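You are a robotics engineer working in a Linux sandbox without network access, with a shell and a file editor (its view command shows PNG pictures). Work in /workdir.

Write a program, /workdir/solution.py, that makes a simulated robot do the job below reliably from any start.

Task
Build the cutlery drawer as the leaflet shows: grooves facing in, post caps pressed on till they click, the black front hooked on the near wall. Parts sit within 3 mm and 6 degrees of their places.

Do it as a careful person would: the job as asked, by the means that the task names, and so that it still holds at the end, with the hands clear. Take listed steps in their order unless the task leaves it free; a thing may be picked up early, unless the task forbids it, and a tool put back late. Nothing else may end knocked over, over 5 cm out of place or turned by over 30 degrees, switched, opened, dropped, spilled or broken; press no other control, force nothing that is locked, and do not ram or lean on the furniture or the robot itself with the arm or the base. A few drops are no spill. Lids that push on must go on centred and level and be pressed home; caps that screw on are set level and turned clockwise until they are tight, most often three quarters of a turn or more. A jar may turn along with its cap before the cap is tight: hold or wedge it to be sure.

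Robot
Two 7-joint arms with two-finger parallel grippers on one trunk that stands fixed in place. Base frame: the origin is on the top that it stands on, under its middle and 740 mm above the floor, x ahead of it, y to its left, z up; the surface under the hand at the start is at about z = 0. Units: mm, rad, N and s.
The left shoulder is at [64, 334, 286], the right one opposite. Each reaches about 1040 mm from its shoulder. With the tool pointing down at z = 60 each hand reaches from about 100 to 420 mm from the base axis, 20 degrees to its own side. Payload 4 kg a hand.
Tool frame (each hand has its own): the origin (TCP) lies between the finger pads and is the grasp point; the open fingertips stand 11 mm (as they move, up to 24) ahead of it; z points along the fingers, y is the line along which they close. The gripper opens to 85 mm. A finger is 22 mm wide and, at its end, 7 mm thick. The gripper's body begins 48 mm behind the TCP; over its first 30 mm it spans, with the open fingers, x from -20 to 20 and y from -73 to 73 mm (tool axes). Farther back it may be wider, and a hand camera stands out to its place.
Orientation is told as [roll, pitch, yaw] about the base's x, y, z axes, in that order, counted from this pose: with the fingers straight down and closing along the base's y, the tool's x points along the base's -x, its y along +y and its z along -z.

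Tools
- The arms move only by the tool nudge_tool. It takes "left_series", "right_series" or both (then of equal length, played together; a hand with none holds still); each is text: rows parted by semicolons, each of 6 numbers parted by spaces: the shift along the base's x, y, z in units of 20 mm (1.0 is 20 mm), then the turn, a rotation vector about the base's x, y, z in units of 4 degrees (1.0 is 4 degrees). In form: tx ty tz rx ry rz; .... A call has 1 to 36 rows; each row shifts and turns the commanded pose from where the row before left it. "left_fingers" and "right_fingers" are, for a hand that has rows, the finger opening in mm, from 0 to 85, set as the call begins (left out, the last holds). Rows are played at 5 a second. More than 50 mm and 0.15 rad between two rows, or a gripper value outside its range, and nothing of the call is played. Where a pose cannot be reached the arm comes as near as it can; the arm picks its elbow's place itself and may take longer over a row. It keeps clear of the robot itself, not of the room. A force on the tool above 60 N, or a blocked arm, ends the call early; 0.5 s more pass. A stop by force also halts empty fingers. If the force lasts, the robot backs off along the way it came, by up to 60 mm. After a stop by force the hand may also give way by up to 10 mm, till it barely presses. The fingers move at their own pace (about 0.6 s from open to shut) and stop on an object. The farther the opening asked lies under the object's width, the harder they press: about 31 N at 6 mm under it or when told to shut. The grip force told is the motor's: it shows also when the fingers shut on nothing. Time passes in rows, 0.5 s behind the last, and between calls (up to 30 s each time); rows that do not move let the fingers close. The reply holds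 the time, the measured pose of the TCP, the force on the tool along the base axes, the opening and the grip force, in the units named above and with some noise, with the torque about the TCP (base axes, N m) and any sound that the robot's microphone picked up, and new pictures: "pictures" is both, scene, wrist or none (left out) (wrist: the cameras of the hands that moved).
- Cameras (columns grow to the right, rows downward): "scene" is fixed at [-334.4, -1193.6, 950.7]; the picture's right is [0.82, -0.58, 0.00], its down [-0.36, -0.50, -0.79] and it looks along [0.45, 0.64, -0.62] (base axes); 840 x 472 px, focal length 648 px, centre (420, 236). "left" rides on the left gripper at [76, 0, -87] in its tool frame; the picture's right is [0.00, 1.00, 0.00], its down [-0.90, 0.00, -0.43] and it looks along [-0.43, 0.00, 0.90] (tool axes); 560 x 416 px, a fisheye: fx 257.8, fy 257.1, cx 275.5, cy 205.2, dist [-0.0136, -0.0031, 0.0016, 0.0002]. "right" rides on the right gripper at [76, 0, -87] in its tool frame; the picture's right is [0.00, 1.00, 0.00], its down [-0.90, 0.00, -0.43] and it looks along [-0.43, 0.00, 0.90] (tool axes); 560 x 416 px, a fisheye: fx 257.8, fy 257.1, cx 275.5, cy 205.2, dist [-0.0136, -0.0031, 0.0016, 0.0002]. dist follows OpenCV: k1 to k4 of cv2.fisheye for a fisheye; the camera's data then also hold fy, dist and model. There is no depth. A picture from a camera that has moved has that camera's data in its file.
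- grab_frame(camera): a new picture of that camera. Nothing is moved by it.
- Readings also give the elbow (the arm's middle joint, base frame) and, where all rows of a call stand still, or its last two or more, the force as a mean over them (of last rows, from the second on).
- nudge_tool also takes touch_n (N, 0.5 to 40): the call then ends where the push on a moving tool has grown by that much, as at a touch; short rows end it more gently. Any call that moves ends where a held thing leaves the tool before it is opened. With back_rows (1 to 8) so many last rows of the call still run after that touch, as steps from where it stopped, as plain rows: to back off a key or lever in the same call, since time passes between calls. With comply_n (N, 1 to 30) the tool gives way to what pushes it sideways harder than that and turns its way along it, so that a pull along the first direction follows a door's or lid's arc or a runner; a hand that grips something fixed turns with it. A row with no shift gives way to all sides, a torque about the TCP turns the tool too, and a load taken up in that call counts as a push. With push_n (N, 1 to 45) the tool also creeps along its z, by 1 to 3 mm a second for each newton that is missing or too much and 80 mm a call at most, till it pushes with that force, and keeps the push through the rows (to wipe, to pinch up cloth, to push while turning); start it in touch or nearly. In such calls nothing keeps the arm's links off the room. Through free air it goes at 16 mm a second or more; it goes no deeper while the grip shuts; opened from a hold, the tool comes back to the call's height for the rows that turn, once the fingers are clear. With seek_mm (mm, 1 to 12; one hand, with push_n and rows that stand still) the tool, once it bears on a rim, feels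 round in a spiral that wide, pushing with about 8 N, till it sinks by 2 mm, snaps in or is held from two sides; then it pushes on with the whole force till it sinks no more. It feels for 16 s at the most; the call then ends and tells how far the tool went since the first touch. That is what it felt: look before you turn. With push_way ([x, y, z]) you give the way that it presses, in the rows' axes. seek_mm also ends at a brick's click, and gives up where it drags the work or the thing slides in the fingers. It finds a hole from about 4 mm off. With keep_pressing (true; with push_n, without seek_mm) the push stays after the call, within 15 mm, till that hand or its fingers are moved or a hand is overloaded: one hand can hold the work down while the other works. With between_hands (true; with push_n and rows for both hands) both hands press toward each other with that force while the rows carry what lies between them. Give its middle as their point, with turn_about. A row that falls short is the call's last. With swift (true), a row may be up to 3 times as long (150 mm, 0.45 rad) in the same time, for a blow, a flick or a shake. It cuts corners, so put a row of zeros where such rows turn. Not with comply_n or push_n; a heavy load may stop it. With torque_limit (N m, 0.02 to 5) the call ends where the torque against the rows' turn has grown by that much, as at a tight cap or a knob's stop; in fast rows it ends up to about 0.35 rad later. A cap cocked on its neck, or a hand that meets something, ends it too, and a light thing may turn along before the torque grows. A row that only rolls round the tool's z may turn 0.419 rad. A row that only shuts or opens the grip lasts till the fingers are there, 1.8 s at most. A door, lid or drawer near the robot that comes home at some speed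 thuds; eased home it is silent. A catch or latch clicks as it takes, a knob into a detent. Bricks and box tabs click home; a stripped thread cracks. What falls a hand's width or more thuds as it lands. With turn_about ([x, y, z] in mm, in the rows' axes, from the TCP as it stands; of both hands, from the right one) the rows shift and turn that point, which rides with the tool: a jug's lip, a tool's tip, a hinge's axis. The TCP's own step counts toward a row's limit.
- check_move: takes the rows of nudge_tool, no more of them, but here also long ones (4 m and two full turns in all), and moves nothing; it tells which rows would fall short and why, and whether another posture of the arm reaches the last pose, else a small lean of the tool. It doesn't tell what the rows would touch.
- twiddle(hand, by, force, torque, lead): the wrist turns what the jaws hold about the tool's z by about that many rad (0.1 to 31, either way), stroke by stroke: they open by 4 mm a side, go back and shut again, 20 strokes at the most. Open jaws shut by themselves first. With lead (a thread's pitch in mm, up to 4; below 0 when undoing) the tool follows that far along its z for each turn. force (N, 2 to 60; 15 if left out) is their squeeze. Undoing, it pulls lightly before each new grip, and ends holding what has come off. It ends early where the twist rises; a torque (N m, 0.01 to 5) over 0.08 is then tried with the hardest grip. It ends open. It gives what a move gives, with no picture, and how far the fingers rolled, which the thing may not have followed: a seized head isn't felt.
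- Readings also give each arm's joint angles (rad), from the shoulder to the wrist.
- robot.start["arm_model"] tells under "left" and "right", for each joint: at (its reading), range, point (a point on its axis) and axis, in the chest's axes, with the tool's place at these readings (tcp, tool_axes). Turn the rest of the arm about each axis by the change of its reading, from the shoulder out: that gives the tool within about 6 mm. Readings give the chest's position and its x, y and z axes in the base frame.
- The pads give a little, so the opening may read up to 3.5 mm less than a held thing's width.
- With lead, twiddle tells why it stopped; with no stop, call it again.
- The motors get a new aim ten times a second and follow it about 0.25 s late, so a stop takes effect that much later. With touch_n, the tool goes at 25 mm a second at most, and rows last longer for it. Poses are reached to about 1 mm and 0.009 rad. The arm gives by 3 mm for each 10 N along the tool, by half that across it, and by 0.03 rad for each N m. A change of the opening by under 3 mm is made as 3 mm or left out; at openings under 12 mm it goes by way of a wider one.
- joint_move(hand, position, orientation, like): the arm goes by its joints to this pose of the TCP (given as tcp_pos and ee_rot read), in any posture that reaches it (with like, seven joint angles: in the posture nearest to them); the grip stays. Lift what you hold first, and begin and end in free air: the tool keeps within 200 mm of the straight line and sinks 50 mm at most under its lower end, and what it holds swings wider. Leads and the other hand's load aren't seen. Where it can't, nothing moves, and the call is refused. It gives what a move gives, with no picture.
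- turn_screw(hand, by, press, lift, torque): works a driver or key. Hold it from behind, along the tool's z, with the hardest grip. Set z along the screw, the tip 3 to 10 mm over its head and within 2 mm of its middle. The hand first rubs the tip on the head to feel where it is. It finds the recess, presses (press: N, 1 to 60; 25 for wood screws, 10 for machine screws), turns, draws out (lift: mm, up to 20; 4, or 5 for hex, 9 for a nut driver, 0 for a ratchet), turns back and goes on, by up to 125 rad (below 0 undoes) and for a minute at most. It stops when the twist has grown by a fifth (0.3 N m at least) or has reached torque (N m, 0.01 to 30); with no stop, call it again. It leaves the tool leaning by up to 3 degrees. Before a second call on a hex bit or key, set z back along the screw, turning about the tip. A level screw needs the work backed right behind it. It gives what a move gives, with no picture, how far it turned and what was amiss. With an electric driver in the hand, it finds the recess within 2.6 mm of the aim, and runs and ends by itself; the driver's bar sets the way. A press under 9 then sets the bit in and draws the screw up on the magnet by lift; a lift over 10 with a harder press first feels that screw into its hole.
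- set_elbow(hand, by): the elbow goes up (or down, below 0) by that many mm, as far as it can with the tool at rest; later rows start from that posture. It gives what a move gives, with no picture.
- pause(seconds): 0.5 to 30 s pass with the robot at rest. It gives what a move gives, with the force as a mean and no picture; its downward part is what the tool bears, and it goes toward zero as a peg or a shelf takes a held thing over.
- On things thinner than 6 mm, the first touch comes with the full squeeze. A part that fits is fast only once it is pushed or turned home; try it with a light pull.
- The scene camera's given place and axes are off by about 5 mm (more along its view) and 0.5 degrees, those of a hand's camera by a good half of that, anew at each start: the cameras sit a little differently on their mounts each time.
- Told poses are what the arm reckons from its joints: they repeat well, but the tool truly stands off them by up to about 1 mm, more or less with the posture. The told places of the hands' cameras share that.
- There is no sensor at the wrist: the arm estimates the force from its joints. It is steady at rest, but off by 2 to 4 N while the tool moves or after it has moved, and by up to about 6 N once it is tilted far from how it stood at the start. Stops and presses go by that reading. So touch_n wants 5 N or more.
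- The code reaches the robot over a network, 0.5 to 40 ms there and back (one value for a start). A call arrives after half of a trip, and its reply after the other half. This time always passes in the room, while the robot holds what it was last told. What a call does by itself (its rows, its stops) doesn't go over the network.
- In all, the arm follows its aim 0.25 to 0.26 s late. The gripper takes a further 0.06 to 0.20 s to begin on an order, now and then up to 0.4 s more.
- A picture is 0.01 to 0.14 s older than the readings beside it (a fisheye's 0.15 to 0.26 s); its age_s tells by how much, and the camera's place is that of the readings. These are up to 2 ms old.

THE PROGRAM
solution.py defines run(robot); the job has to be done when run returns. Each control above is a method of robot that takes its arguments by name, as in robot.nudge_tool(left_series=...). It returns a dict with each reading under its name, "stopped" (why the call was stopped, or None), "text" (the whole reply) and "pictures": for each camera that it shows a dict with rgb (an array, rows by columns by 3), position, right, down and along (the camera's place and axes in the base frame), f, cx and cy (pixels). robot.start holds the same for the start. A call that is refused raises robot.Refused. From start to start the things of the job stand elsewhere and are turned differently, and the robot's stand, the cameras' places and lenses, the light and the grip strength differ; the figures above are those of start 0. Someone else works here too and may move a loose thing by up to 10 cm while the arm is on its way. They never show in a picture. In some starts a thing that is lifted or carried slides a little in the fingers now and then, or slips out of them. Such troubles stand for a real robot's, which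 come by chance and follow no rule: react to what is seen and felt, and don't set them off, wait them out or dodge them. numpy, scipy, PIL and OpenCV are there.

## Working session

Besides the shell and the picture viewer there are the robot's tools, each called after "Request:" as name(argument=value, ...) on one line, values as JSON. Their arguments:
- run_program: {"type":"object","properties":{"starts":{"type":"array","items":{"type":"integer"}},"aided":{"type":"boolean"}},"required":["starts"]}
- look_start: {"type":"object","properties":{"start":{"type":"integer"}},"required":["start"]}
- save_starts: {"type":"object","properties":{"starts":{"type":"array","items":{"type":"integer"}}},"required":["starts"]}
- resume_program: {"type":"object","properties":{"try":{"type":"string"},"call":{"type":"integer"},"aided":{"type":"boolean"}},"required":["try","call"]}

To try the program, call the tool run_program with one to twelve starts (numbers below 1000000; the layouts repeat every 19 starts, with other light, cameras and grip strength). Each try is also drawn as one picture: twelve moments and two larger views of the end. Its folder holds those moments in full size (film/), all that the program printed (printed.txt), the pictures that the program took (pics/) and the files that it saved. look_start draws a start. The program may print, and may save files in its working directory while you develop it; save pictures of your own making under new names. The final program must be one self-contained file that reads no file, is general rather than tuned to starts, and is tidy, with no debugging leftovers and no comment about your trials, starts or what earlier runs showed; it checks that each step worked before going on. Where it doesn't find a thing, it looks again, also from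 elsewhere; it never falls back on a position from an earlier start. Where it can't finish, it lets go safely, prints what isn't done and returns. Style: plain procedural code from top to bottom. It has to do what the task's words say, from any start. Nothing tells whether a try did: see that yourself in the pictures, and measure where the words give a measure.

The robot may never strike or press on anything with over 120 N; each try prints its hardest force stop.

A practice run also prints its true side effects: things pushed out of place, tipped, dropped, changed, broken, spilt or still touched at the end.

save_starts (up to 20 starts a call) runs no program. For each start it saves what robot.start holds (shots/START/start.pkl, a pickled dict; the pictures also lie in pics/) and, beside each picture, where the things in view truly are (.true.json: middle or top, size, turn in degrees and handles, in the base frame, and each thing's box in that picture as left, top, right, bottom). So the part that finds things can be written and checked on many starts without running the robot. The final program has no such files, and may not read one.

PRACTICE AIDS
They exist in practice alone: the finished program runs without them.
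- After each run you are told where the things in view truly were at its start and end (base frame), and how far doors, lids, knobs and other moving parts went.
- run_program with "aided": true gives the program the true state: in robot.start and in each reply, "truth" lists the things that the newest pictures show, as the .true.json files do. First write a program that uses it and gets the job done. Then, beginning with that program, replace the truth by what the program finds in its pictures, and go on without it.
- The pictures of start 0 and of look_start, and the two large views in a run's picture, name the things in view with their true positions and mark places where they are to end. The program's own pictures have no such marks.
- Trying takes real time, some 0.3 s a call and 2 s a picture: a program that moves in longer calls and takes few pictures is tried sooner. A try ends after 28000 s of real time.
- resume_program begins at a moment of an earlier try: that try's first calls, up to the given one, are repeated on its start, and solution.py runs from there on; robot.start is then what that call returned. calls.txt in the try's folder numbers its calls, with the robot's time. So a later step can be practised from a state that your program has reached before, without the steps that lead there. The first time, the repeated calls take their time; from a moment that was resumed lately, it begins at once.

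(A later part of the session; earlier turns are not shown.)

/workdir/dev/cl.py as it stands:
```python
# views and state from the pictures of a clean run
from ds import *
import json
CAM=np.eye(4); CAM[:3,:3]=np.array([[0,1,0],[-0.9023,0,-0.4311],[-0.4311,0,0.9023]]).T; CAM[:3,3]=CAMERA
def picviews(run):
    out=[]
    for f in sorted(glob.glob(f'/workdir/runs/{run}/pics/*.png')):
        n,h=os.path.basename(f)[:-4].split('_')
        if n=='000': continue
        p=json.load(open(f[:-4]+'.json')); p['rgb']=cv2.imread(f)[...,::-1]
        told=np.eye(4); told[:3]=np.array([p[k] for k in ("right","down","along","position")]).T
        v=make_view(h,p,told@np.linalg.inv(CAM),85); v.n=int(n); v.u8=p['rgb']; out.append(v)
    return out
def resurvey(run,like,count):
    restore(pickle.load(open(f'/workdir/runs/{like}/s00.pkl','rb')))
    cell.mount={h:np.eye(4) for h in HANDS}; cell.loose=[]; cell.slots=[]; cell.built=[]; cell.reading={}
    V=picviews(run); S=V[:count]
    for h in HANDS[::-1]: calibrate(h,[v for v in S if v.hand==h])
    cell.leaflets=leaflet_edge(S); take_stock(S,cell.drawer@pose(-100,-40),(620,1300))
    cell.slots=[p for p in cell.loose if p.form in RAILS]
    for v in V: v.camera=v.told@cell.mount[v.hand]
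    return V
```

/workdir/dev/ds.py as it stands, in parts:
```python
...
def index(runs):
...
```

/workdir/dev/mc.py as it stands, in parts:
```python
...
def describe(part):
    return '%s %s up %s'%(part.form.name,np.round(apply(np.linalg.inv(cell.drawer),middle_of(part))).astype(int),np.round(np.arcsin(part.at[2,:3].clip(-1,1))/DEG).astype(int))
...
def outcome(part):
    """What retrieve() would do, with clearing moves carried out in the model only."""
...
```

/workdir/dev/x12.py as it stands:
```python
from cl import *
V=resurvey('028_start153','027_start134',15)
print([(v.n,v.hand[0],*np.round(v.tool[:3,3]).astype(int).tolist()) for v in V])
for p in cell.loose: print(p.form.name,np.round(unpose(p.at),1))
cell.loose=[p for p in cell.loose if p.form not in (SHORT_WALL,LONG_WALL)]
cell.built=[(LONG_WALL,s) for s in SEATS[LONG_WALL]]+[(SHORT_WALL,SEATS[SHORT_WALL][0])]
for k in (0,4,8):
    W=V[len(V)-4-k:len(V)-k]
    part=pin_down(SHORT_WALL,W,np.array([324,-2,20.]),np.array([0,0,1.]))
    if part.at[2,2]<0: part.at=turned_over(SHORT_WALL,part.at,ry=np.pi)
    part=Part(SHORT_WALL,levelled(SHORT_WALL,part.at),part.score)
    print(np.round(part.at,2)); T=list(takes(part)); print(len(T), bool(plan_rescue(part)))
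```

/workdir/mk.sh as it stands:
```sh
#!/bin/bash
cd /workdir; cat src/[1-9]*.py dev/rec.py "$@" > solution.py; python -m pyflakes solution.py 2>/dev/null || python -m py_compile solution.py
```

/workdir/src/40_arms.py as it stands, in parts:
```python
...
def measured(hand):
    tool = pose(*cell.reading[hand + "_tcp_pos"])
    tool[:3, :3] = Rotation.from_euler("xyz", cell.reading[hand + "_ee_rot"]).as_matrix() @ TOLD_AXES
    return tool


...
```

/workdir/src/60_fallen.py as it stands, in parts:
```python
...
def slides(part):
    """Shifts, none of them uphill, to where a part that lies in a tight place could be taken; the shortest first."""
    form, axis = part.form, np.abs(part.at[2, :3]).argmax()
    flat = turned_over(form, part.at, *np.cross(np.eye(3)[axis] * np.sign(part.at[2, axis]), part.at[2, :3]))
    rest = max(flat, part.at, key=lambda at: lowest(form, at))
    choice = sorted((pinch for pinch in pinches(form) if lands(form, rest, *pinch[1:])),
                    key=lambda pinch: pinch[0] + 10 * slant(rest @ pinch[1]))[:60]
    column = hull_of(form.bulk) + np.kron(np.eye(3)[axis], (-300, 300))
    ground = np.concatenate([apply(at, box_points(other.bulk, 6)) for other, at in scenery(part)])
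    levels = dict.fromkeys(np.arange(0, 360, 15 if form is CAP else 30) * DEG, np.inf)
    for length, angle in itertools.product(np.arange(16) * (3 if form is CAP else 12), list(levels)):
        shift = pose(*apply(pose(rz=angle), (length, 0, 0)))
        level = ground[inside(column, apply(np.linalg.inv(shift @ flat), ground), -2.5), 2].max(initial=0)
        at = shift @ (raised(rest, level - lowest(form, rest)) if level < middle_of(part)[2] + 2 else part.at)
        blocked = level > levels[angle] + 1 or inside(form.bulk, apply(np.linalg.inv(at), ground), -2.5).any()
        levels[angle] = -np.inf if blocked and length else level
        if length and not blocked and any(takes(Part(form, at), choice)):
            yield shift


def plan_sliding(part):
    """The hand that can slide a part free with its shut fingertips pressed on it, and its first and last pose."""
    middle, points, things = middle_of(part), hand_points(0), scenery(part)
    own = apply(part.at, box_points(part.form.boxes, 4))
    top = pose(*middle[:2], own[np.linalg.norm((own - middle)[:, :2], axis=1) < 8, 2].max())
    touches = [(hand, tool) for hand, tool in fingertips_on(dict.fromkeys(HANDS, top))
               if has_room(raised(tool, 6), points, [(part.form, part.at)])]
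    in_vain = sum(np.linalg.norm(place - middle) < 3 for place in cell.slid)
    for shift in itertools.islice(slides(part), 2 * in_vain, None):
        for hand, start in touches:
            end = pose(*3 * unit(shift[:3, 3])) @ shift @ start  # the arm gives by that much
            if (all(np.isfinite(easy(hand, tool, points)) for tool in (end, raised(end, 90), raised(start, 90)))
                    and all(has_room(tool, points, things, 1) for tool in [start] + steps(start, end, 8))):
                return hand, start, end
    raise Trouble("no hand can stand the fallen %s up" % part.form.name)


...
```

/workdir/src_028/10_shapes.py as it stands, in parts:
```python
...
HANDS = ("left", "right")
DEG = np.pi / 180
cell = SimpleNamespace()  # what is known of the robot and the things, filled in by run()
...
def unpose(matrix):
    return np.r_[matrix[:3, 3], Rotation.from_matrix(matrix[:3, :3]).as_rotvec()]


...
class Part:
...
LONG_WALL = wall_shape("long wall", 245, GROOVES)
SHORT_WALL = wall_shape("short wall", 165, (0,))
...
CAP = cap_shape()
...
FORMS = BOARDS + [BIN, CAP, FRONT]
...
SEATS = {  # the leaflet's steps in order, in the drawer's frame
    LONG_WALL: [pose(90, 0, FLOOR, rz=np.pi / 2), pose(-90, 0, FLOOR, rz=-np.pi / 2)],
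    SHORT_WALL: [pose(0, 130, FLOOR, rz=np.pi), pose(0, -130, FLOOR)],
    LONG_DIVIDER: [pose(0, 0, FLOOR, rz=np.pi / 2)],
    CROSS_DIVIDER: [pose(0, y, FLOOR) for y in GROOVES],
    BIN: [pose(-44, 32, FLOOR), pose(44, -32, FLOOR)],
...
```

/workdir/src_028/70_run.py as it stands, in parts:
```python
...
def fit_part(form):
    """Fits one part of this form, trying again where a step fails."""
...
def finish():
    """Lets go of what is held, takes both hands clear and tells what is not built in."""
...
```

```bash
cd /workdir; ./mk.sh; cd dev; (OMP_NUM_THREADS=1 timeout 560 python mc.py 104 124 125 216 82 27 166 198 > o1.txt 2>&1 &) ; OMP_NUM_THREADS=1 timeout 560 python mc.py 18 22 24 143 101 253 > o2.txt 2>&1; sleep 5; cat o1.txt o2.txt
```

```text
104 12 carry rescue post cap [-95 132  87] up [ 0  0 90] moved [] 5s
124 11 carry rescue post cap [-86  12  80] up [ 0  0 90] moved [] 2s
125 12 carry rescue post cap [-90 130  88] up [ 0  0 90] moved [] 1s
216 13 carry rescue post cap [-138 -130    8] up [  0   0 -90] moved [] 3s
18 5 lift clear+slide(14,0>6,-2)+slide(14,0>5,0)+slide(14,0>6,0)+slide(14,0>6,0)+slide(14,0>6,0)+slide(0,-62>0,-32)+rescue cross divider [ -80 -407   14] up [  0  58 -32] moved [] 15s
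22 5 carry slide(-62,0>-49,0)+slide(-54,31>-24,11)+rescue cross divider [ -29 -185   17] up [  0 -90   0] moved [] 35s
24 4 lift slide(0,14>6,9)+slide(0,14>1,4)+slide(0,171>4,81)+rescue long divider [ 90 324  14] up [  0  56 -34] moved [] 9s
143 6 carry clear+DEAD cross divider [-26 -94  63] up [-12 -78   0] moved [] 10s
101 14 carry slide(-85,-49>0,0)+slide(-122,0>0,0)+slide(-134,0>0,0)+slide(-67,-116>0,-3)+slide(-122,0>0,0)+slide(-116,-67>0,0)+slide(-61,-106>0,-3)+slide(-75,-43>0,0)+LOOP front [-193   42   31] up [  0  52 -38] moved [] 30s
253 3 lift clear+slide(14,0>8,1)+rescue short wall [ -74 -174   18] up [  0 -82   8] moved [] 5s
```

```bash
cd /workdir; grep -h DEAD dev/mc_a.txt dev/mc_b.txt; cat dev/mc_a.txt dev/mc_b.txt | wc -l; sed -n 1,40p dev/ds.py
```

```text
40 10 carry DEAD post cap [52 81 20] up [ 0  0 90] moved [] 27s
42 11 carry DEAD post cap [ 25 -99  19] up [ 0  0 90] moved [] 20s
82 14 carry DEAD front [-217  234   40] up [  0   0 -90] moved [] 122s
101 14 carry DEAD front [-193   42   31] up [  0  52 -38] moved [] 3s
104 12 carry clear+DEAD post cap [-95 132  87] up [ 0  0 90] moved [] 27s
124 11 carry clear+DEAD post cap [-86  12  80] up [ 0  0 90] moved [] 33s
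125 12 carry clear+clear+DEAD post cap [-90 130  88] up [ 0  0 90] moved [] 40s
143 6 carry clear+DEAD cross divider [-26 -94  63] up [-12 -78   0] moved [] 10s
166 10 carry DEAD post cap [-35  94  19] up [  0   0 -90] moved [] 17s
198 11 carry DEAD post cap [-62 -28  20] up [  0   0 -90] moved [] 16s
203 11 carry DEAD post cap [-19 -97  19] up [  0   0 -90] moved [] 26s
216 13 carry DEAD post cap [-138 -130    8] up [  0   0 -90] moved [] 305s
253 3 lift clear+DEAD short wall [ -74 -174   18] up [  0 -82   8] moved [] 3s
293 10 carry DEAD post cap [68 92 24] up [54 36  0] moved [] 10s
300 10 carry DEAD post cap [ 40 109  19] up [ 0  0 90] moved [] 22s
319
# offline dataset access
import sys,pickle,glob,os,time
sys.path.insert(0,'/workdir/dev')
for f in sorted(glob.glob('/workdir/src/[1-9]*.py')): exec(compile(open(f).read(),f,'exec'))
from vw import save,up,grid,gam
cell.slid=[]; cell.swing_sign={'left':-1,'right':1}; cell.drawer_for={}; cell.mount={h:np.eye(4) for h in HANDS}; cell.drawer=None; cell.shunned=[]; cell.slots=[]; cell.astray=[]
def loadv(f,mount=None):
    d=pickle.load(open(f,'rb')); p=dict(d['picture']); p['rgb']=cv2.imdecode(p['png'],cv2.IMREAD_COLOR)
    if mount=='saved': cell.mount[d['hand']]=d['mount']
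    v=make_view(d['hand'],p,d['tool'],d['width']); v.tag=d['tag']; v.u8=p['rgb']; v.file=f; v.d=d; v.n=int(f[-7:-4]); return v
def views(run,mount=None): return [loadv(f,mount) for f in sorted(glob.glob(f'/workdir/runs/{run}/v[0-9]*.pkl'))]
def truth(run): return pickle.load(open(f'/workdir/runs/{run}/truth.pkl','rb'))
RUNS=['007_start0','007_start5']+['009_start%d'%k for k in (1,2,4,7,12,15,16,17)]
FORM={'long drawer wall':LONG_WALL,'short drawer wall':SHORT_WALL,'long divider':LONG_DIVIDER,'cross divider':CROSS_DIVIDER,'drawer bin':BIN,'post cap':CAP,'hook-on drawer front':FRONT}
def true_pose(t):
    f=FORM[t['name']]; c=t['centre']; z=t['foot_top_z'][0]; y=t['yaw']*DEG
    if f is BIN: return pose(c[0],c[1],z,rz=y+np.pi/2)
    if f is FRONT: return pose(c[0],c[1],z,rz=y)@pose(0,2.5)
    if f in (LONG_WALL,SHORT_WALL): return pose(c[0],c[1],z,rz=y+np.pi)
    return pose(c[0],c[1],z,rz=y)
def true_things(run):
    T=truth(run); out=[]
    for t in T['things']:
        if t['name'] in FORM:
            p=true_pose(t)
            if not any(f is FORM[t['name']] and np.linalg.norm(q[:3,3]-p[:3,3])<5 for f,q in out): out.append((FORM[t['name']],p))
    return T['D'],out
def calviews(run):
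    M=pickle.load(open('/workdir/dev/mounts.pkl','rb'))
    for h in HANDS: cell.mount[h]=M[run,h]
    return views(run)
def draw(v,things,s=2,crop=None,g=0.7,others=None):
    im=gam(up(v.u8,s),g).copy()
    for f,at in things:
        e=edges_in_view(v,f,at,[o for o in (things if others is None else others) if o[1] is not at])
        for u in project(v,apply(at,e[:,0])): cv2.circle(im,(int(round((u[0]+.5)*s-.5)),int(round((u[1]+.5)*s-.5))),0 if s<3 else 1,(255,0,255),-1)
    if crop: im=im[crop[1]*s:crop[3]*s,crop[0]*s:crop[2]*s]
    return im
def setwhite(V,D):
    cell.white={}
```

```bash
cd /workdir/dev; OMP_NUM_THREADS=1 timeout 300 python x12.py 2>&1 | tail -40; cat o1.txt
```

```text
 [ -0.     0.33  -0.95  25.4 ]
 [  0.     0.95   0.33  10.9 ]
 [  0.     0.     0.     1.  ]]
0 False
# colour [0.63 0.63 0.62 0.62 0.61 0.6 ] [324.  -3.  22.] [ 0. 69. 21.]
# colour [0.6 0.6 0.6 0.6 0.6 0.6] [325.  -4.  22.] [  0. -90.   0.]
# fit [325.  -3.  21.] [ 0. 71. 19.] 0.95 925 0.62 0.0 0.0 6.1 1.25
# fit [325.  -3.  21.] [ 0. 71. 19.] 0.95 925 0.62 0.0 0.0 6.1 1.25
# fit [325.  -3.  21.] [  0. -71.  19.] 0.96 761 0.61 0.0 0.0 6.16 1.25
# fit [325.  -3.  21.] [ -0. -72.  18.] 0.74 705 0.61 0.0 0.0 6.55 1.04
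# fit [325.  -3.  21.] [ -0.  71. -19.] 0.95 926 0.6 0.0 0.0 6.09 1.24
# fit [325.  -4.  18.] [  0. -82.   8.] 0.77 668 0.59 0.0 0.0 8.47 1.05
# fit [325.  -4.  18.] [  0. -82.   8.] 0.76 668 0.59 0.0 0.0 8.48 1.05
# fit [325.  -4.  20.] [ 0. 77. 13.] 0.8 834 0.61 0.0 0.0 7.83 1.1
# fit [325.  -4.  20.] [ 0. 75. 15.] 0.82 834 0.61 0.0 0.0 7.49 1.12
# fit [325.  -4.  20.] [ 0. 75. 15.] 0.82 834 0.61 0.0 0.0 7.51 1.12
# fit [325.   3.  35.] [ 0. 42. 48.] 0.39 1006 0.5 0.0 0.0 8.8 0.63
# fit [325.  -0.  23.] [ 0. 61. 29.] 0.6 938 0.54 0.0 0.0 4.2 0.86
# fit [325.  -3.  21.] [ 0. 71. 19.] 0.95 933 0.62 0.0 0.0 6.11 1.25
# fit [325.  -3.  21.] [ 0. 71. 19.] 0.95 925 0.62 0.0 0.0 6.1 1.25
# fit [325.  -3.  21.] [ 0. 71. 19.] 0.9 881 0.62 0.0 0.0 6.14 1.2
# fit [325.  -4.  19.] [-0. 79. 11.] 0.77 834 0.61 0.0 0.0 7.64 1.07
# fit [325.  -4.  17.] [ 0. 83.  7.] 0.74 834 0.58 0.0 0.0 7.48 1.03
# fit [325.  -3.  21.] [-0. 71. 19.] 0.96 948 0.62 0.0 0.0 5.98 1.26
# fit [325.  -3.  21.] [ 0. 71. 19.] 0.96 949 0.62 0.0 0.0 6.03 1.26
# fit [325.  -3.  21.] [ 0. 71. 19.] 0.96 929 0.62 0.0 0.0 6.05 1.26
# fit [325.  -3.  21.] [ 0. 71. 19.] 0.95 925 0.62 0.0 0.0 6.1 1.25
# fit [325.  -3.  21.] [ 0. 71. 19.] 0.95 924 0.62 0.0 0.0 6.15 1.25
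# fit [325.  -2.  25.] [-0. 88.  2.] 0.64 804 0.57 0.0 0.0 19.02 0.92
# fit [325.  -2.  27.] [-0. 86. -4.] 0.59 850 0.56 0.0 0.0 19.64 0.86
# fit [325.  -3.  21.] [ 0. 71. 19.] 0.95 925 0.62 0.0 0.0 6.09 1.25
# fit [325.  -3.  21.] [  0. -71. -19.] 0.96 760 0.6 0.0 0.0 6.19 1.24
# fit [325.  -3.  21.] [ -0.  71. -19.] 0.95 925 0.6 0.0 0.0 6.09 1.24
# fit [325.  -3.  21.] [  0. -71.  19.] 0.96 760 0.61 0.0 0.0 6.19 1.25
# located short wall [324.7  -2.9  20.7] [ 0. 71. 19.] 1.25 0.6
[[  1.     0.    -0.   324.75]
 [ -0.     0.33  -0.95  25.5 ]
 [  0.     0.95   0.33  10.88]
 [  0.     0.     0.     1.  ]]
0 False
104 12 carry rescue post cap [-95 132  87] up [ 0  0 90] moved [] 5s
124 11 carry rescue post cap [-86  12  80] up [ 0  0 90] moved [] 2s
125 12 carry rescue post cap [-90 130  88] up [ 0  0 90] moved [] 1s
216 13 carry rescue post cap [-138 -130    8] up [  0   0 -90] moved [] 3s
```

```bash
cd /workdir/dev; cat > x16.py <<'EOF'
from cl import *
import mc, ds, time
NS=ds.__dict__; NS['trace']=lambda *a: None
V=resurvey('028_start153','027_start134',15)
cell.loose=[p for p in cell.loose if p.form not in (SHORT_WALL,LONG_WALL)]
cell.built=[(LONG_WALL,s) for s in SEATS[LONG_WALL]]+[(SHORT_WALL,SEATS[SHORT_WALL][0])]
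at=np.array([[1,0,0,324.75],[0,0.33,-0.944,25.5],[0,0.944,0.33,10.88],[0,0,0,1.]])
at[:3,:3]=Rotation.from_matrix(at[:3,:3]).as_matrix()
for k in range(3):
    t=time.time(); part=Part(SHORT_WALL,at.copy(),1.2); print(mc.describe(part), mc.outcome(part), time.time()-t,flush=True)
EOF
OMP_NUM_THREADS=1 timeout 400 python x16.py 2>&1 | tail; cat o1.txt
```

```text
short wall [ -66 -172   20] up [ 0 71 19] slide(14,0>9,-8)+rescue 3.1745660305023193
short wall [ -66 -172   20] up [ 0 71 19] slide(14,0>9,-8)+rescue 2.250441312789917
short wall [ -66 -172   20] up [ 0 71 19] slide(14,0>10,-10)+rescue 2.3369762897491455
104 12 carry rescue post cap [-95 132  87] up [ 0  0 90] moved [] 5s
124 11 carry rescue post cap [-86  12  80] up [ 0  0 90] moved [] 2s
125 12 carry rescue post cap [-90 130  88] up [ 0  0 90] moved [] 1s
216 13 carry rescue post cap [-138 -130    8] up [  0   0 -90] moved [] 3s
```

```bash
cd /workdir/dev; OMP_NUM_THREADS=1 timeout 400 python mc.py 203 293 300 40 42 21 2>&1 | tail; cat o1.txt
```

```text
203 11 carry DEAD post cap [-19 -97  19] up [  0   0 -90] moved [] 84s
293 10 carry slide(-28,7>-14,0)+rescue post cap [68 92 24] up [54 36  0] moved [] 73s
300 10 carry DEAD post cap [ 40 109  19] up [ 0  0 90] moved [] 81s
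40 10 carry DEAD post cap [52 81 20] up [ 0  0 90] moved [] 78s
42 11 carry DEAD post cap [ 25 -99  19] up [ 0  0 90] moved [] 61s
104 12 carry rescue post cap [-95 132  87] up [ 0  0 90] moved [] 5s
124 11 carry rescue post cap [-86  12  80] up [ 0  0 90] moved [] 2s
125 12 carry rescue post cap [-90 130  88] up [ 0  0 90] moved [] 1s
216 13 carry rescue post cap [-138 -130    8] up [  0   0 -90] moved [] 3s
82 14 carry slide(12,7>1,3)+slide(14,0>1,0)+slide(7,12>3,6)+slide(14,0>0,0)+slide(7,12>4,8)+slide(14,0>1,0)+slide(7,12>3,7)+slide(14,0>1,0)+LOOP front [-217  234   40] up [  0   0 -90] moved [] 258s
27 10 carry DEAD post cap [29 94 19] up [ 0  0 90] moved [] 88s
166 10 carry rescue post cap [-35  94  19] up [  0   0 -90] moved [] 10s
198 11 carry DEAD post cap [-62 -28  20] up [  0   0 -90] moved [] 91s
```

```bash
cd /workdir; python - <<'EOF'
p='src/60_fallen.py'; s=open(p).read()
old='''    levels = dict.fromkeys(np.arange(0, 360, 15 if form is CAP else 30) * DEG, np.inf)
    for length, angle in itertools.product(np.arange(16) * (3 if form is CAP else 12), list(levels)):
'''
new='''    levels = dict.fromkeys(np.arange(0, 360, 30) * DEG, np.inf)
    for length, angle in itertools.product(np.arange(16) * min(12, form.size[0] / 6), list(levels)):
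'''
assert old in s; s=s.replace(old,new)
old='''    for shift in itertools.islice(slides(part), 2 * in_vain, None):
'''
new='''    for shift in itertools.islice(slides(part), 2 * in_vain, None if len(cell.slid) < 12 else 0):
'''
assert old in s; s=s.replace(old,new)
open(p,'w').write(s)
EOF
./mk_final.sh /tmp/clean.py; python dev/lint.py /tmp/clean.py; awk 'length>120' /tmp/clean.py; wc -l /tmp/clean.py; cat dev/drop.py; sed -n 1,60p dev/fake.py
```

```text
unused globals []
undefined top form
undefined top y
undefined top x
2135 /tmp/clean.py

# ---- development only: lets go of loads on purpose, early in the transport
_RNG = [None]; _DONE = set(); LIMIT = 1450
DROP_P = {LONG_WALL: 0.4, SHORT_WALL: 0.5, LONG_DIVIDER: 0.7, CROSS_DIVIDER: 0.6, BIN: 0.5, CAP: 0.4, FRONT: 1.0}
def _drop(load):
    rng = _RNG[0]
    here = cell.aim[load.hand]; way = (cell.drawer @ load.seat)[:3, 3] - (here @ load.held)[:3, 3]
    f = max(0, rng.uniform(-0.15, 0.6 if load.form in (CAP, BIN) else 0.45)); up = 0 if f == 0 else max(0, 108 - (here @ load.held)[2, 3])
    glide(load.hand, raised(here, up))
    glide(load.hand, pose(way[0] * f, way[1] * f, up) @ here @ pose(*rng.normal(0, 2, 2), 0, *rng.normal(0, 0.05, 3)))
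    trace('!DROP', load.form.name, np.round((cell.aim[load.hand] @ load.held)[:3, 3]))
    play(load.hand, [cell.aim[load.hand]] * 3, min(85, load.width + 8))
    if load.width > 70: play(load.hand, [cell.aim[load.hand]] * 3, 60)
    raise Trouble('dropped on purpose')
_take_aim = take_aim
def take_aim(load):
    if len(cell.built) not in _DONE:
        _DONE.add(len(cell.built))
        if _RNG[0].random() < DROP_P[load.form]: _drop(load)
    return _take_aim(load)
class _Over(Exception): pass
_command = command
def command(control, **arguments):
    if cell.reading['time_s'] > LIMIT: raise _Over()
    return _command(control, **arguments)
def _drills(forms):
    for form in itertools.cycle(forms):
        log('=====', 'drill', form.name, cell.reading['time_s'], 'cpu', round(_tm.process_time()))
        trouble, dropped = None, False
        for attempt in range(6):
            try:
                recover(form, trouble, attempt)
                if dropped: break
                load = approach(form); pick_up(load); dropped = True; _drop(load)
            except Trouble as error:
                trace('TROUBLE', error); trouble = error
        else:
            trace('!GAVE UP'); cell.astray = []
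def run(robot):
    seed = int(np.asarray(robot.start['pictures']['left']['rgb']).astype(np.int64).sum()); _RNG[0] = np.random.default_rng(seed)
    mode = MODES[seed % len(MODES)]; trace('!MODE', mode, _os.getcwd())
    wake(robot)
    try:
        survey()
        if mode == 'late':
            for form in (LONG_WALL, SHORT_WALL): DROP_P[form] = 0
        if mode == 'end':
            for form in BOARDS: DROP_P[form] = 0
            DROP_P[BIN] = 0.5; DROP_P[CAP] = 0.5; DROP_P[FRONT] = 0.7
        if mode in ('walls', 'late', 'end'):
            for form in SEATS:
                while free_seats(form): fit_part(form)
        elif mode == 'small': _drills([CAP, BIN])
        elif mode == 'front':
            DROP_P[LONG_WALL] = 0; fit_part(LONG_WALL); fit_part(LONG_WALL); _drills([FRONT])
    except Trouble as trouble: print('Not done:', trouble)
    except _Over: print('time is up')
MODES = ['end']
# kinematic stub: checks planning and routes on all layouts
exec(open('/workdir/dev/ds.py').read())
import json
def trace(*a):
    if a[0]=='TROUBLE': OUT.append('!!%s'%a[1])
def layout(k):
    th={}
    for f in glob.glob(f'/workdir/shots/{k}/pics/*.true.json'):
        for t in json.load(open(f))['things']: th[t['name'],tuple(t['centre'])]=t
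    for run in RUNS:
        if run.endswith('start%d'%k):
            for t in truth(run)['things']:
                if not any(n==t['name'] and np.linalg.norm(np.subtract(c,t['centre']))<110*(n in('long drawer wall',))*0+5 for n,c in th) and t['name'] in('post cap','drawer bin'): th[t['name'],tuple(t['centre'])]=t
    D=(340,-280) if k in (0,2,3,7,8,15,18) else (340,220) if k==5 else (390,170)
    things=[(FORM[t['name']],true_pose(t)) for t in th.values() if t['name'] in FORM and t['name'] in('post cap','drawer bin')]
    P=pose(*D)
    things+=[(LONG_WALL,P@pose(x,325,4,rz=np.pi/2)) for x in(-50,5)]+[(LONG_DIVIDER,P@pose(60,325,4,rz=np.pi/2)),(FRONT,P@pose(-131.5,325,4,rz=-np.pi/2))]
    things+=[(SHORT_WALL,P@pose(-80,y,4)) for y in(-200,-244)]+[(CROSS_DIVIDER,P@pose(-80,y,4)) for y in(-288,-332,-376)]
    return P,things
class Fake:
    Refused=RuntimeError
    def __init__(s,k):
        s.start=pickle.load(open(f'/workdir/shots/{k}/start.pkl','rb')); s.r={a:b for a,b in s.start.items() if a!='pictures'}; s.rows=0
    def set_elbow(s,hand,by): s.r[hand+'_elbow']=posture(hand,measured(hand))[0]; return {**s.r,'stopped':None}
    def nudge_tool(s,**o):
        for h in HANDS:
            if h+'_series' not in o: continue
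            T=measured(h); j=s.r[h+'_joint angles'][6]*cell.twist_sign[h]; tw=posture(h,T)[3]
            j=tw+2*np.pi*np.round((j-tw)/2/np.pi)
            for row in o[h+'_series'].split(';'):
                v=np.array(row.split(),float); s.rows+=1
                assert np.linalg.norm(v[:3])*20<=50 and np.linalg.norm(v[3:])*4*DEG<=0.15,row
                T[:3,3]+=v[:3]*20; T[:3,:3]=pose(0,0,0,*(v[3:]*4*DEG))[:3,:3]@T[:3,:3]
                t2=posture(h,T)[3]; j+=wrap(t2-tw); tw=t2
                if abs(j)>3.03: OUT.append('!!twist%.2f'%j)
            s.r[h+'_tcp_pos']=T[:3,3]; s.r[h+'_ee_rot']=Rotation.from_matrix(T[:3,:3]@np.diag([-1,1,-1])).as_euler('xyz')
            s.r[h+'_elbow']=posture(h,T)[0]; s.r[h+'_joint angles']=[0]*6+[j*cell.twist_sign[h]]; s.rows+=2.5
            if h+'_fingers' in o:
                w=o[h+'_fingers']; s.r[h+'_width']=max(w,PLAN[0].width) if PLAN else w
        return {**s.r,'stopped':None,'text':'snap','pictures':{}}
PLAN=[]; OUT=[]
_pick=pick_up
def pick_up(load):
    PLAN[:]=[load]; g=load.grip
    OUT.append('%s%s%d'%(load.hand[0],'p' if load.width<3 else '',round(np.arccos(-g[2,2])/DEG))); _pick(load)
def look(hand): return SimpleNamespace(hand=hand,tool=measured(hand))
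def find_near(part,view): return True
def sight_load(load,views): pass
def feel_height(load,goal): pass
def sight_drawer(view,others): return assembly(cell.drawer)
def seen_seated(view,form,seat): return True
def spot_drawer(view): return 1,WORLD[0]
def calibrate(hand,views): cell.drawer_for[hand]=cell.drawer
def leaflet_edge(views): return LEAF
def take_stock(views,origin,extent): cell.loose=[Part(f,a) for f,a in WORLD[1]] if not cell.built else cell.loose
LEAF=([0],[125])
def simulate(k,world=None):
    global WORLD
    WORLD=list(world or layout(k)); OUT.clear(); PLAN.clear()
    things=WORLD[1]
```

```bash
cd /workdir; cat dev/rs.py; echo ------; cat dev/rec.py; echo -----; sed -n 40,80p dev/ds.py; echo ----; tail -12 runs/028_start153/calls.txt | cut -c1-200; cat runs/028_start153/printed.txt; sed -n 300,330p src/40_arms.py
```

```text
# rescue planner on synthetic poses, kinematic stub
import sys
ARGS=sys.argv[1:]; sys.argv=sys.argv[:1]
src=open('/workdir/dev/fake.py').read().replace("if __name__=='__main__':","if False:")
exec(src)
SHORT={'lw':LONG_WALL,'sw':SHORT_WALL,'ld':LONG_DIVIDER,'cd':CROSS_DIVIDER,'b':BIN,'pc':CAP,'f':FRONT}
def trace(*a):
    if a[0]=='TROUBLE': OUT.append('!!%s'%a[1])
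_close=close_on
def close_on(load):
    PLAN[:]=[load]; OUT.append(load.form.name[:7]+'[%s w%g lean%d]'%(load.hand[0],load.width,lean_of(load.part.at@load.grip@DOWN)/DEG)); _close(load)
TARGET=[]
_sd=set_down
def set_down(load,at): _sd(load,at); TARGET[:]=[at]; PLAN.clear()
def setup(k,form):
    global WORLD
    WORLD=list(layout(k)); things=WORLD[1]
    for f,n,xy in((CAP,4,[(-170,-60),(-170,0),(-170,60),(-170,110)]),(BIN,2,[(50,-300),(50,-400)])):
        for p in xy[sum(g is f for g,_ in things):]: things.append((f,WORLD[0]@pose(*p)))
    r=Fake(k); wake(r); cell.drawer=WORLD[0]; cell.drawer_for={h:cell.drawer for h in HANDS}; cell.leaflets=LEAF
    cell.loose=[Part(f,a) for f,a in things]; cell.slots=[p for p in cell.loose if p.form in RAILS]
    cell.parked=dict.fromkeys(HANDS,False)
    for h in HANDS: park(h,alone=False)
    for f in SEATS:
        if f is form: break
        for s in SEATS[f]: cell.built.append((f,s))
        cell.loose=[p for p in cell.loose if p.form is not f]
    return r
def rest_pose(form,rot,xy,yaw):
    """lets the part sink on to what is there"""
    at=pose(*xy,150,rz=yaw)@rot@pose(z=-form.size[2]/2)
    pts=form.edges[:,0] if form is CAP else box_points(form.bulk,4)
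    z=lowest(form,at)
    things=scenery()
    while z>0.01:
        t=raised(at,-min(1,z)); P=apply(t,pts)
        if P[:,2].min()<95 and any(inside(f.bulk,apply(np.linalg.inv(a),P)).any() for f,a in things if np.linalg.norm(a[:2,3]-at[:2,3])<330): break
        at=t; z-=min(1,z)
    return at
def case(k,name,rotname,seed):
    form=SHORT[name]; r=setup(k,form); rng=np.random.default_rng(seed)
    part=in_stock(form)[rng.integers(len(in_stock(form)))]; cell.loose.remove(part)
    f=rng.uniform(0,0.6); xy=part.at[:2,3]*(1-f)+f*cell.drawer[:2,3]+rng.normal(0,25,2)
    rot={'flat':pose(rx=np.pi/2),'flat2':pose(rx=-np.pi/2),'lean':pose(rx=0.8),'lean2':pose(rx=-0.8),'upside':pose(rx=np.pi),'end':pose(ry=np.pi/2),
         'hooks':pose(rx=-67*DEG),'handle':pose(rx=53*DEG),'up':pose()}[rotname]
    yaw=heading(part.at)+rng.normal(0,0.25) if form in RAILS else rng.uniform(0,6.3)
    at=rest_pose(form,rot,xy,yaw); OUT.clear(); PLAN.clear(); at0=at; TARGET.clear()
    global locate
    locate=lambda lost: Part(lost.form,lost.at,1.5)
    cell.astray=[Part(form,at)]; t0=time.process_time(); rows=r.rows
    try:
        for _ in range(8):
            if not cell.astray: break
            retrieve()
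            if TARGET: at=TARGET.pop(); OUT.append('z%.1f'%at[2,2])
        ok='ok' if not cell.astray else 'FAIL not done'
    except Trouble as e: ok='FAIL %s'%e
    c=apply(between(cell.drawer,at0),(0,0,form.size[2]/2))
    print(k,name,rotname,seed,np.round(c),'low %.0f'%lowest(form,at0),' '.join(OUT),ok,'->',np.round(at[:3,3]-cell.drawer[:3,3]),'cpu %.1f'%(time.process_time()-t0),'t %d'%((r.rows-rows)/5),flush=True)
if __name__=='__main__':
    for a in ARGS:
        name,rot,n=a.split(':')
        for seed in range(*map(int,n.split('-'))) : case((0,1,5,4,2,6)[seed%6],name,rot,seed)
------


# ======== development harness (not part of the final program) ========
import pickle as _pk, time as _tm, os as _os, re as _re, sys as _sys
_make_view = make_view
_N = [0]
def _load():
    l = getattr(cell, 'load', None)
    return l and {**vars(l), 'form': FORMS.index(l.form), 'part': l.part.at}
def _state():
    return dict(mount=dict(cell.mount), drawer=cell.drawer, white=dict(getattr(cell, 'white', {})), aim=dict(cell.aim), parked=dict(cell.parked),
                built=[(FORMS.index(f), l) for f, l in getattr(cell, 'built', [])], loose=[(FORMS.index(p.form), p.at) for p in getattr(cell, 'loose', [])],
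                slots=[(FORMS.index(p.form), p.at) for p in cell.slots], astray2=[(FORMS.index(p.form), p.at) for p in cell.astray], leaflets=cell.leaflets, drawer_for=dict(cell.drawer_for), shoulder=cell.shoulder, twist_sign=cell.twist_sign, load=_load())
_TN = {'long wall': 'long drawer wall', 'short wall': 'short drawer wall', 'long divider': 'long divider', 'cross divider': 'cross divider', 'bin': 'drawer bin', 'post cap': 'post cap', 'front': 'hook-on drawer front'}
def make_view(hand, picture, tool, width):
    _N[0] += 1
    ok, png = cv2.imencode('.png', np.asarray(picture['rgb']))
    f = _sys._getframe(2)
    if f.f_back.f_code.co_name == 'look_about': f = f.f_back.f_back
    truth = cell.reading.get('truth')
    _pk.dump(dict(hand=hand, picture={**{k: v for k, v in picture.items() if k != 'rgb'}, 'png': png}, tool=tool, width=width,
                  mount=cell.mount[hand], drawer=cell.drawer, tag=f.f_code.co_name, t=cell.reading['time_s'], state=_state(), truth=truth), open('v%03d.pkl' % _N[0], 'wb'))
    note_ = ''
    l = getattr(cell, 'load', None)
    if truth and l:
        c = apply(tool @ l.held, (0, 0, l.form.size[2] / 2))
        near = [t for t in truth if t.get('name') == _TN[l.form.name] and 'centre' in t]
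        if near:
            t = min(near, key=lambda t: np.linalg.norm(np.array(t['centre']) - c))
            note_ = 'true-est %s tilt %s foot %s' % (np.round((np.array(t['centre']) - c) @ (tool @ l.held)[:3, :3], 1), t.get('tilt'), t.get('foot_top_z'))
    log('  view', _N[0], f.f_code.co_name, note_)
    v = _make_view(hand, picture, tool, width); v.n = _N[0]
    return v
_LOG = open('log.txt', 'w')
def log(*a): print(*a, file=_LOG); _LOG.flush()
def trace(*a): log('#', *[round(float(x), 2) if isinstance(x, (float, np.floating)) else x for x in a])
np.set_printoptions(suppress=True, linewidth=200)
_play = play
def play(hand, poses, fingers=None, **options):
    want = poses[-1]
    r = _play(hand, poses, fingers, **options)
    m = measured(hand); R = cell.reading
    extra = [l for l in R['text'].split('\n') if l.strip() and not l.startswith(('left', 'right', 'time', 'chest', 'truth'))]
    log('  %5.1f' % R['time_s'], hand[0], len(poses), 'to', np.round(want[:3, 3], 1), 'err', np.round(m[:3, 3] - want[:3, 3], 1), np.round(unpose(m @ np.linalg.inv(want))[3:] / DEG, 1),
        'F', R[hand + '_ft_force'], 'M', R[hand + '_moment'], 'w', R[hand + '_width'], 'E', int(np.linalg.norm(np.array(R[hand + '_elbow']) - posture(hand, m)[0])), 'J', *np.round(R[hand + '_joint angles'], 1), options or '', [e.split('; the commanded')[0][:200] for e in extra[:6]] or '')
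    return r
_fit_part = fit_part
def fit_part(form):
    log('=====', len(cell.built), form.name, cell.reading['time_s'], 'cpu', round(_tm.process_time()))
    _pk.dump(_state(), open('s%02d.pkl' % len(cell.built), 'wb'))
    return _fit_part(form)
_locate = locate
def locate(lost):
    form, place = lost.form, middle_of(lost)
    try:
        part = _locate(lost); place = middle_of(part)
    finally:
        near = [t for t in cell.reading.get('truth') or [] if t.get('name') == _TN[form.name] and 'centre' in t]
        for t in sorted(near, key=lambda t: np.linalg.norm(np.array(t['centre'])[:2] - place[:2]))[:1]:
            trace('truly', t['centre'], 'tilt', t.get('tilt'), 'yaw', t.get('yaw'), t.get('foot_top_z'))
    return part
-----
    cell.white={}
    for h in HANDS:
        v=[v for v in V if v.hand==h and v.tag=='cal'][0]
        P=apply(D,box_points([(-70,70,-110,110,12.2,12.3)],10)); ok=visible(v,P)
        cell.white[h]=np.median(sample(v.rgb,project(v,P[ok])),0)
WANT=[LONG_WALL]*2+[SHORT_WALL]*2+[LONG_DIVIDER]+[CROSS_DIVIDER]*3+[BIN]*2+[CAP]*4+[FRONT]
np.set_printoptions(suppress=True, linewidth=200)
def trace(*a): print('#',*[round(float(x), 2) if isinstance(x, (float, np.floating)) else x for x in a])
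def restore(s):
    for k,v in s.items(): setattr(cell,k,v)
    cell.built=[(FORMS[i],l) for i,l in s['built']]; cell.loose=[Part(FORMS[i],a) for i,a in s['loose']]
    cell.slots=[Part(FORMS[i],a) for i,a in s.get('slots',[])]; cell.searched=[]; cell.astray=[Part(FORMS[i],a) for i,a in s.get('astray2',[])]
    cell.load=s.get('load') and SimpleNamespace(**{**s['load'],'form':FORMS[s['load']['form']]})
def getv(run,n):
    v=loadv(f'/workdir/runs/{run}/v%03d.pkl'%n,'saved'); restore(v.d['state']); return v
def surveyviews(run):
    restore(pickle.load(open(f'/workdir/runs/{run}/s00.pkl','rb')))
    return [v for v in (loadv(f) for f in sorted(glob.glob(f'/workdir/runs/{run}/v[0-9]*.pkl'))[:19]) if v.tag=='look_over' and not v.d['state']['loose']]
def allviews(runs,pred):
    for run in runs:
        for f in sorted(glob.glob(f'/workdir/runs/{run}/v[0-9]*.pkl')):
            d=pickle.load(open(f,'rb'))
            if pred(d): yield run,getv(run,int(f[-7:-4]))
def loadform(d): return (d['state'].get('load') or {}).get('form')
TN={v:k for k,v in FORM.items()}
def true_of(v,form,at):
    c=apply(at,(0,0,form.size[2]/2)); T=[t for t in v.d['truth'] if t['name']==TN[form]]
    return min(T,key=lambda t:np.linalg.norm(t['centre']-c)) if T else None
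R15=['015_start%d'%k for k in (19,20,24,34,21,23,27,25)]
R13=['012_start0','012_start1','013_start0','013_start1','013_start5','013_start15']
def index(runs):
    out=[]
    for run in runs:
        p=f'/workdir/runs/{run}/index.pkl'
        if not os.path.exists(p):
            L=[]
            for f in sorted(glob.glob(f'/workdir/runs/{run}/v[0-9]*.pkl')):
                d=pickle.load(open(f,'rb')); L.append((int(f[-7:-4]),d['tag'],loadform(d),len(d['state']['built']),bool(d.get('truth')),d['tool'][2,3]))
            pickle.dump(L,open(p,'wb'))
        out+=[(run,*r) for r in pickle.load(open(p,'rb'))]
    return out
----
410 804.0 s nudge_tool
411 805.2 s set_elbow
412 808.0 s nudge_tool
413 810.7 s nudge_tool
414 813.2 s nudge_tool
415 814.0 s nudge_tool
416 822.8 s set_elbow
417 826.1 s nudge_tool
418 828.4 s nudge_tool
419 829.1 s nudge_tool
420 830.4 s set_elbow
421 831.9 s nudge_tool
Setback: the long wall is not in the fingers
Setback: the short wall is not in the fingers
Setback: the left hand did not get there (stopped in row 8 (left hand): the held thing left the tool; the commanded pose is now the measured one)
Setback: the short wall is not in the fingers
Setback: no hand can stand the fallen short wall up
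Setback: no hand can stand the fallen short wall up
Setback: no hand can stand the fallen short wall up
Setback: no hand can stand the fallen short wall up
Setback: no hand can stand the fallen short wall up
Setback: no hand can stand the fallen short wall up
Setback: no hand can stand the fallen short wall up
Setback: no hand can stand the fallen short wall up
Setback: no hand can stand the fallen short wall up
Not done: no hand can stand the fallen short wall up
Not built in: short wall, long divider, cross divider, cross divider, cross divider, bin, bin, post cap, post cap, post cap, post cap, front
        except Trouble:
            if not wound_up(hand):
                raise
    park(hand, alone)
    return go(hand, tool, fingers, alone)


def look(hand):
    """A picture from the hand's camera, with the hand at rest."""
    reply = command("nudge_tool", **{hand + "_series": "0 0 0 0 0 0"}, pictures="wrist")
    return make_view(hand, reply["pictures"][hand], measured(hand), opening(hand))


def wake(robot):
    """Takes in the robot's state and lifts both hands clear."""
    model = robot.start["arm_model"]
    cell.robot, cell.reading, cell.drawer, cell.leaflets = robot, dict(robot.start), None, ([0], [125])
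    cell.built, cell.loose, cell.slots, cell.shunned, cell.searched, cell.slid = [], [], [], [], [], []
    cell.astray = []  # parts that may have fallen, as they were last known; without a score, only roughly
    cell.white, cell.load, cell.clicks = {}, None, 0
    chest = np.array(robot.start["chest position"])
    cell.shoulder = {h: chest + (*model[h]["point"][0][:2], model[h]["point"][1][2]) for h in HANDS}
    cell.swing_sign = {h: np.sign(model[h]["axis"][0][2]) for h in HANDS}
    cell.twist_sign = {h: -np.sign(np.dot(model[h]["axis"][6], model[h]["tool_axes"][2])) for h in HANDS}
    cell.mount = {h: np.eye(4) for h in HANDS}
    cell.drawer_for = {}  # the drawer's pose as each arm reckons it
    cell.aim = {h: measured(h) for h in HANDS}
    cell.parked = {h: True for h in HANDS}
    for hand in HANDS:
        glide(hand, at_height(cell.aim[hand], max(HIGH, cell.aim[hand][2, 3])))
```

```bash
cd /workdir; (OMP_NUM_THREADS=1 timeout 500 python dev/fake.py 0 6 1 > dev/o1.txt 2>&1 &); OMP_NUM_THREADS=1 timeout 500 python dev/fake.py 6 12 1 2>&1 | cut -c1-220; sleep 10; cut -c1-220 dev/o1.txt
```

```text
The drawer is built.
6 l0 l0 l0 l0 l0 l5 l5 l5 l0 l0 l5 r0 r5 r0 l0 | t 620 cpu 30
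The drawer is built.
12 l0 l0 l0 l0 l0 l5 l5 l5 l0 r0 l0 r0 r16 r0 l0 | t 633 cpu 28
The drawer is built.
1 l0 l0 l0 l0 l0 l5 l5 l5 l0 r0 l9 r0 r5 r0 l0 | t 644 cpu 28
The drawer is built.
0 r0 l0 r0 r5 r0 r2 r2 r2 r2 r0 l9 r24 l5 r24 l0 | t 687 cpu 19
The drawer is built.
6 l0 l0 l0 l0 l0 l5 l5 l5 l0 l0 l5 r0 r5 r0 l0 | t 620 cpu 29
The drawer is built.
1 l0 l0 l0 l0 l0 l5 l5 l5 l0 r0 l9 r0 r5 r0 l0 | t 644 cpu 29
```

```bash
cd /workdir; ls runs/028_start153 runs/028_start153/film | head -40; cat dev/t_132.py | cut -c1-200 | head -30; cat dev/t_drag.py | cut -c1-160 | head -30
```

```text
runs/028_start153:
calls.txt
film
film.png
pics
printed.txt
solution.py

runs/028_start153/film:
00_0s.png
01_36s.png
02_60s.png
03_114s.png
04_141s.png
05_203s.png
06_259s.png
07_365s.png
08_453s.png
09_624s.png
10_735s.png
11_832s.png

def capstate(tag, xy=(250, -410), cam='right'):
    r = cell.robot.grab_frame(camera=cam)
    for t in r.get('truth') or []:
        if 'centre' in t and (t['name'] == 'post cap' and np.hypot(t['centre'][0] - xy[0], t['centre'][1] - xy[1]) < 40 or t['name'] == 'drawer bottom'):
            print(tag, {k: v for k, v in t.items() if k not in ('box', 'size')})
def say(tag):
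    R = cell.reading
    print(tag, R['right_tcp_pos'], R['right_ee_rot'], 'F', R['right_ft_force'], 'M', R['right_moment'], 'w', R['right_width'], [l[:400] for l in R['text'].split('\n') if l.strip() and not l.startswith
def init(robot):
    global glide
    g = glide; glide = lambda *a, **k: None
    wake(robot); glide = g
    cell.drawer = pose(340, -280.3, 0, rz=-0.006); cell.drawer_for = {h: cell.drawer for h in HANDS}
    cell.built = [(f, s) for f in SEATS for s in SEATS[f] if f is not FRONT][:-1]
    cell.parked = {'left': True, 'right': False}
def run(robot):
    global play, seated
    init(robot); h = 'right'
    say('start'); capstate('start')
    play(h, [cell.aim[h]] * 3); say('still')
    at = cell.aim[h]
    glide(h, raised(at, 13), 5, touch_n=6); say('pull'); capstate('pulled')
    glide(h, at, 5, touch_n=8); say('back')
    play(h, [measured(h)] * 3, 40); say('open')
    glide(h, raised(measured(h), 40), 14); anchor(h); say('up'); capstate('free')
    p = play
    def play(*a, **k):
        r = p(*a, **k); say('  feel'); return r
    seated = lambda *a: True

def _where(name):
    look('right')
    return [(t['centre'], t.get('tilt')) for t in cell.reading['truth'] if t['name'] == name]
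def _drag(name, point, shift, **o):
    T = pose(*point) @ DOWN @ pose(z=-finger_lead(0))
    glide('right', at_height(cell.aim['right'], 200)); glide('right', at_height(T, 200), fingers=0); glide('right', raised(T, 15)); anchor('right')
    print('touch', glide('right', raised(T, -6), 2, touch_n=7), np.round(measured('right')[:3, 3] - T[:3, 3], 1))
    try:
        print('drag', glide('right', pose(*shift) @ cell.aim['right'], 4, **o), np.round(measured('right')[:3, 3] - T[:3, 3], 1), force('right'), cell.reading['
    except Trouble as e: print(e)
    cell.aim['right'] = measured('right'); glide('right', raised(cell.aim['right'], 120)); anchor('right')
    print(name, point, shift, o, '->', _where(name))
def run(robot):
    wake(robot); cell.drawer = pose(340, -280); cell.leaflets = ([0], [160])
    cell.parked = dict.fromkeys(HANDS, False); park('left', alone=False)
    travel('right', pose(200, -330, 200) @ DOWN)
    caps = _where('post cap'); print(caps)
    c = np.array(min(caps, key=lambda c: c[0][1])[0])
    _drag('post cap', (c[0], c[1], 15), (0, -40, 0), push_n=8, touch_n=20)
    c = np.array(min(_where('post cap'), key=lambda c: c[0][1])[0])
    _drag('post cap', (c[0], c[1], 15), (20, 20, 0), push_n=6)
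    # take the last cross divider and lay it flat
    T = pose(279, -656, 46 - 22) @ DOWN @ pose(z=-finger_lead(6))
    glide('right', at_height(T, 200), fingers=26); glide('right', T, 15); play('right', [T] * 3, 0); glide('right', raised(T, 80))
    U = pose(279, -720, 60) @ pose(rx=0.6) @ DOWN
    glide('right', at_height(U, 150)); glide('right', U); play('right', [U] * 4, 60); glide('right', backed(U, 120))
    glide('right', pose(250, -680, 200) @ DOWN)
    for shift, o in (((0, -40, 0), dict(push_n=8)), ((50, 0, 0), dict(push_n=8, comply_n=10)), ((-40, 30, 0), dict(push_n=12))):
        d = _where('cross divider'); print(d)
```

View /workdir/runs/028_start153/film/11_832s.png

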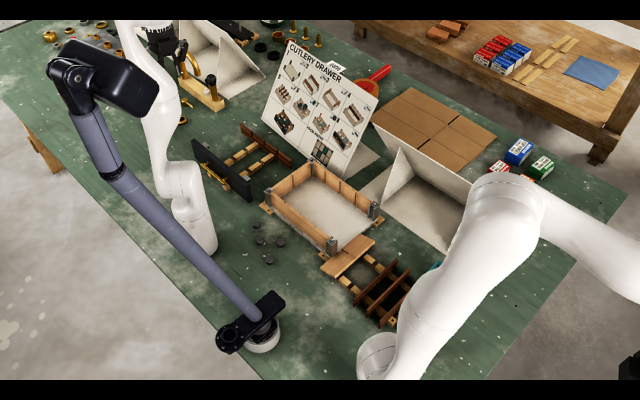

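```bash
cd /workdir/dev; cat > x17.py <<'EOF'
from cl import *
import ds, base64, zlib
NS=ds.__dict__; NS['trace']=lambda *a: None
V=resurvey('028_start153','027_start134',15)
print([np.round(s[:3,3]) for s in SEATS[SHORT_WALL]], np.round(unpose(cell.drawer),3))
cell.loose=[p for p in cell.loose if p.form not in (SHORT_WALL,LONG_WALL)]
seat=max(SEATS[SHORT_WALL],key=lambda s:s[1,3])
cell.built=[(LONG_WALL,s) for s in SEATS[LONG_WALL]]+[(SHORT_WALL,seat)]
at=np.array([[1,0,0,324.75],[0,0.33,-0.944,25.5],[0,0.944,0.33,10.88],[0,0,0,1.]])
at[:3,:3]=Rotation.from_matrix(at[:3,:3]).as_matrix()
S=dict(mount=cell.mount,drawer=cell.drawer,white=cell.white,drawer_for=cell.drawer_for,leaflets=cell.leaflets,shoulder=cell.shoulder,twist_sign=cell.twist_sign,swing_sign=cell.swing_sign,
  built=[(FORMS.index(f),[k for k,s in enumerate(SEATS[f]) if s is l][0]) for f,l in cell.built],loose=[(FORMS.index(p.form),p.at) for p in cell.loose],slots=[(FORMS.index(p.form),p.at) for p in cell.slots],astray=[(FORMS.index(SHORT_WALL),at)])
print([(p.form.name,np.round(p.at[:3,3])) for p in cell.loose])
open('t_153.py','w').write('''
import base64 as _b, zlib as _z
_S = _pk.loads(_z.decompress(_b.b64decode(%r)))
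def run(robot):
    cell.robot, cell.reading = robot, dict(robot.start)
    for k, v in _S.items(): setattr(cell, k, v)
    cell.built = [(FORMS[i], SEATS[FORMS[i]][k]) for i, k in _S['built']]
    cell.loose, cell.slots = ([Part(FORMS[i], a) for i, a in _S[n]] for n in ('loose', 'slots'))
    cell.astray = [Part(FORMS[i], a, 1.0) for i, a in _S['astray']]
    cell.shunned, cell.searched, cell.slid, cell.load, cell.clicks = [], [], [], None, 0
    cell.aim = {h: measured(h) for h in HANDS}; cell.parked = {h: True for h in HANDS}
    try:
        fit_part(SHORT_WALL)
    except Trouble as trouble:
        print("Not done:", trouble)
    finish()
'''%base64.b64encode(zlib.compress(pickle.dumps(S))))
EOF
OMP_NUM_THREADS=1 python x17.py; cd ..; ./mk.sh dev/t_153.py; grep -n "def free_seats" -A6 src/*.py
```

```text
[array([  0., 130.,  12.]), array([   0., -130.,   12.])] [390.285 169.012   0.461   0.      0.     -0.   ]
[('post cap', array([223., 169.,  -0.])), ('post cap', array([162., 146.,   0.])), ('post cap', array([218., 271.,  -0.])), ('post cap', array([186., 218.,  -0.])), ('cross divider', array([ 312., -163.,    4.])), ('bin', array([ 442., -243.,    0.])), ('front', array([265., 495.,   4.])), ('cross divider', array([ 311., -206.,    4.])), ('long divider', array([450., 494.,   4.])), ('cross divider', array([ 311., -119.,    4.])), ('bin', array([ 274., -303.,    0.]))]
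src/30_search.py:102:def free_seats(form):
src/30_search.py-103-    taken = [seat[:3, 3] for other, seat in cell.built if other is form]
src/30_search.py-104-    return [seat for seat in SEATS[form] if not any(np.allclose(seat[:3, 3], place) for place in taken)]
src/30_search.py-105-
src/30_search.py-106-
src/30_search.py-107-def in_stock(form):
src/30_search.py-108-    return [part for part in cell.loose if part.form is form]
```

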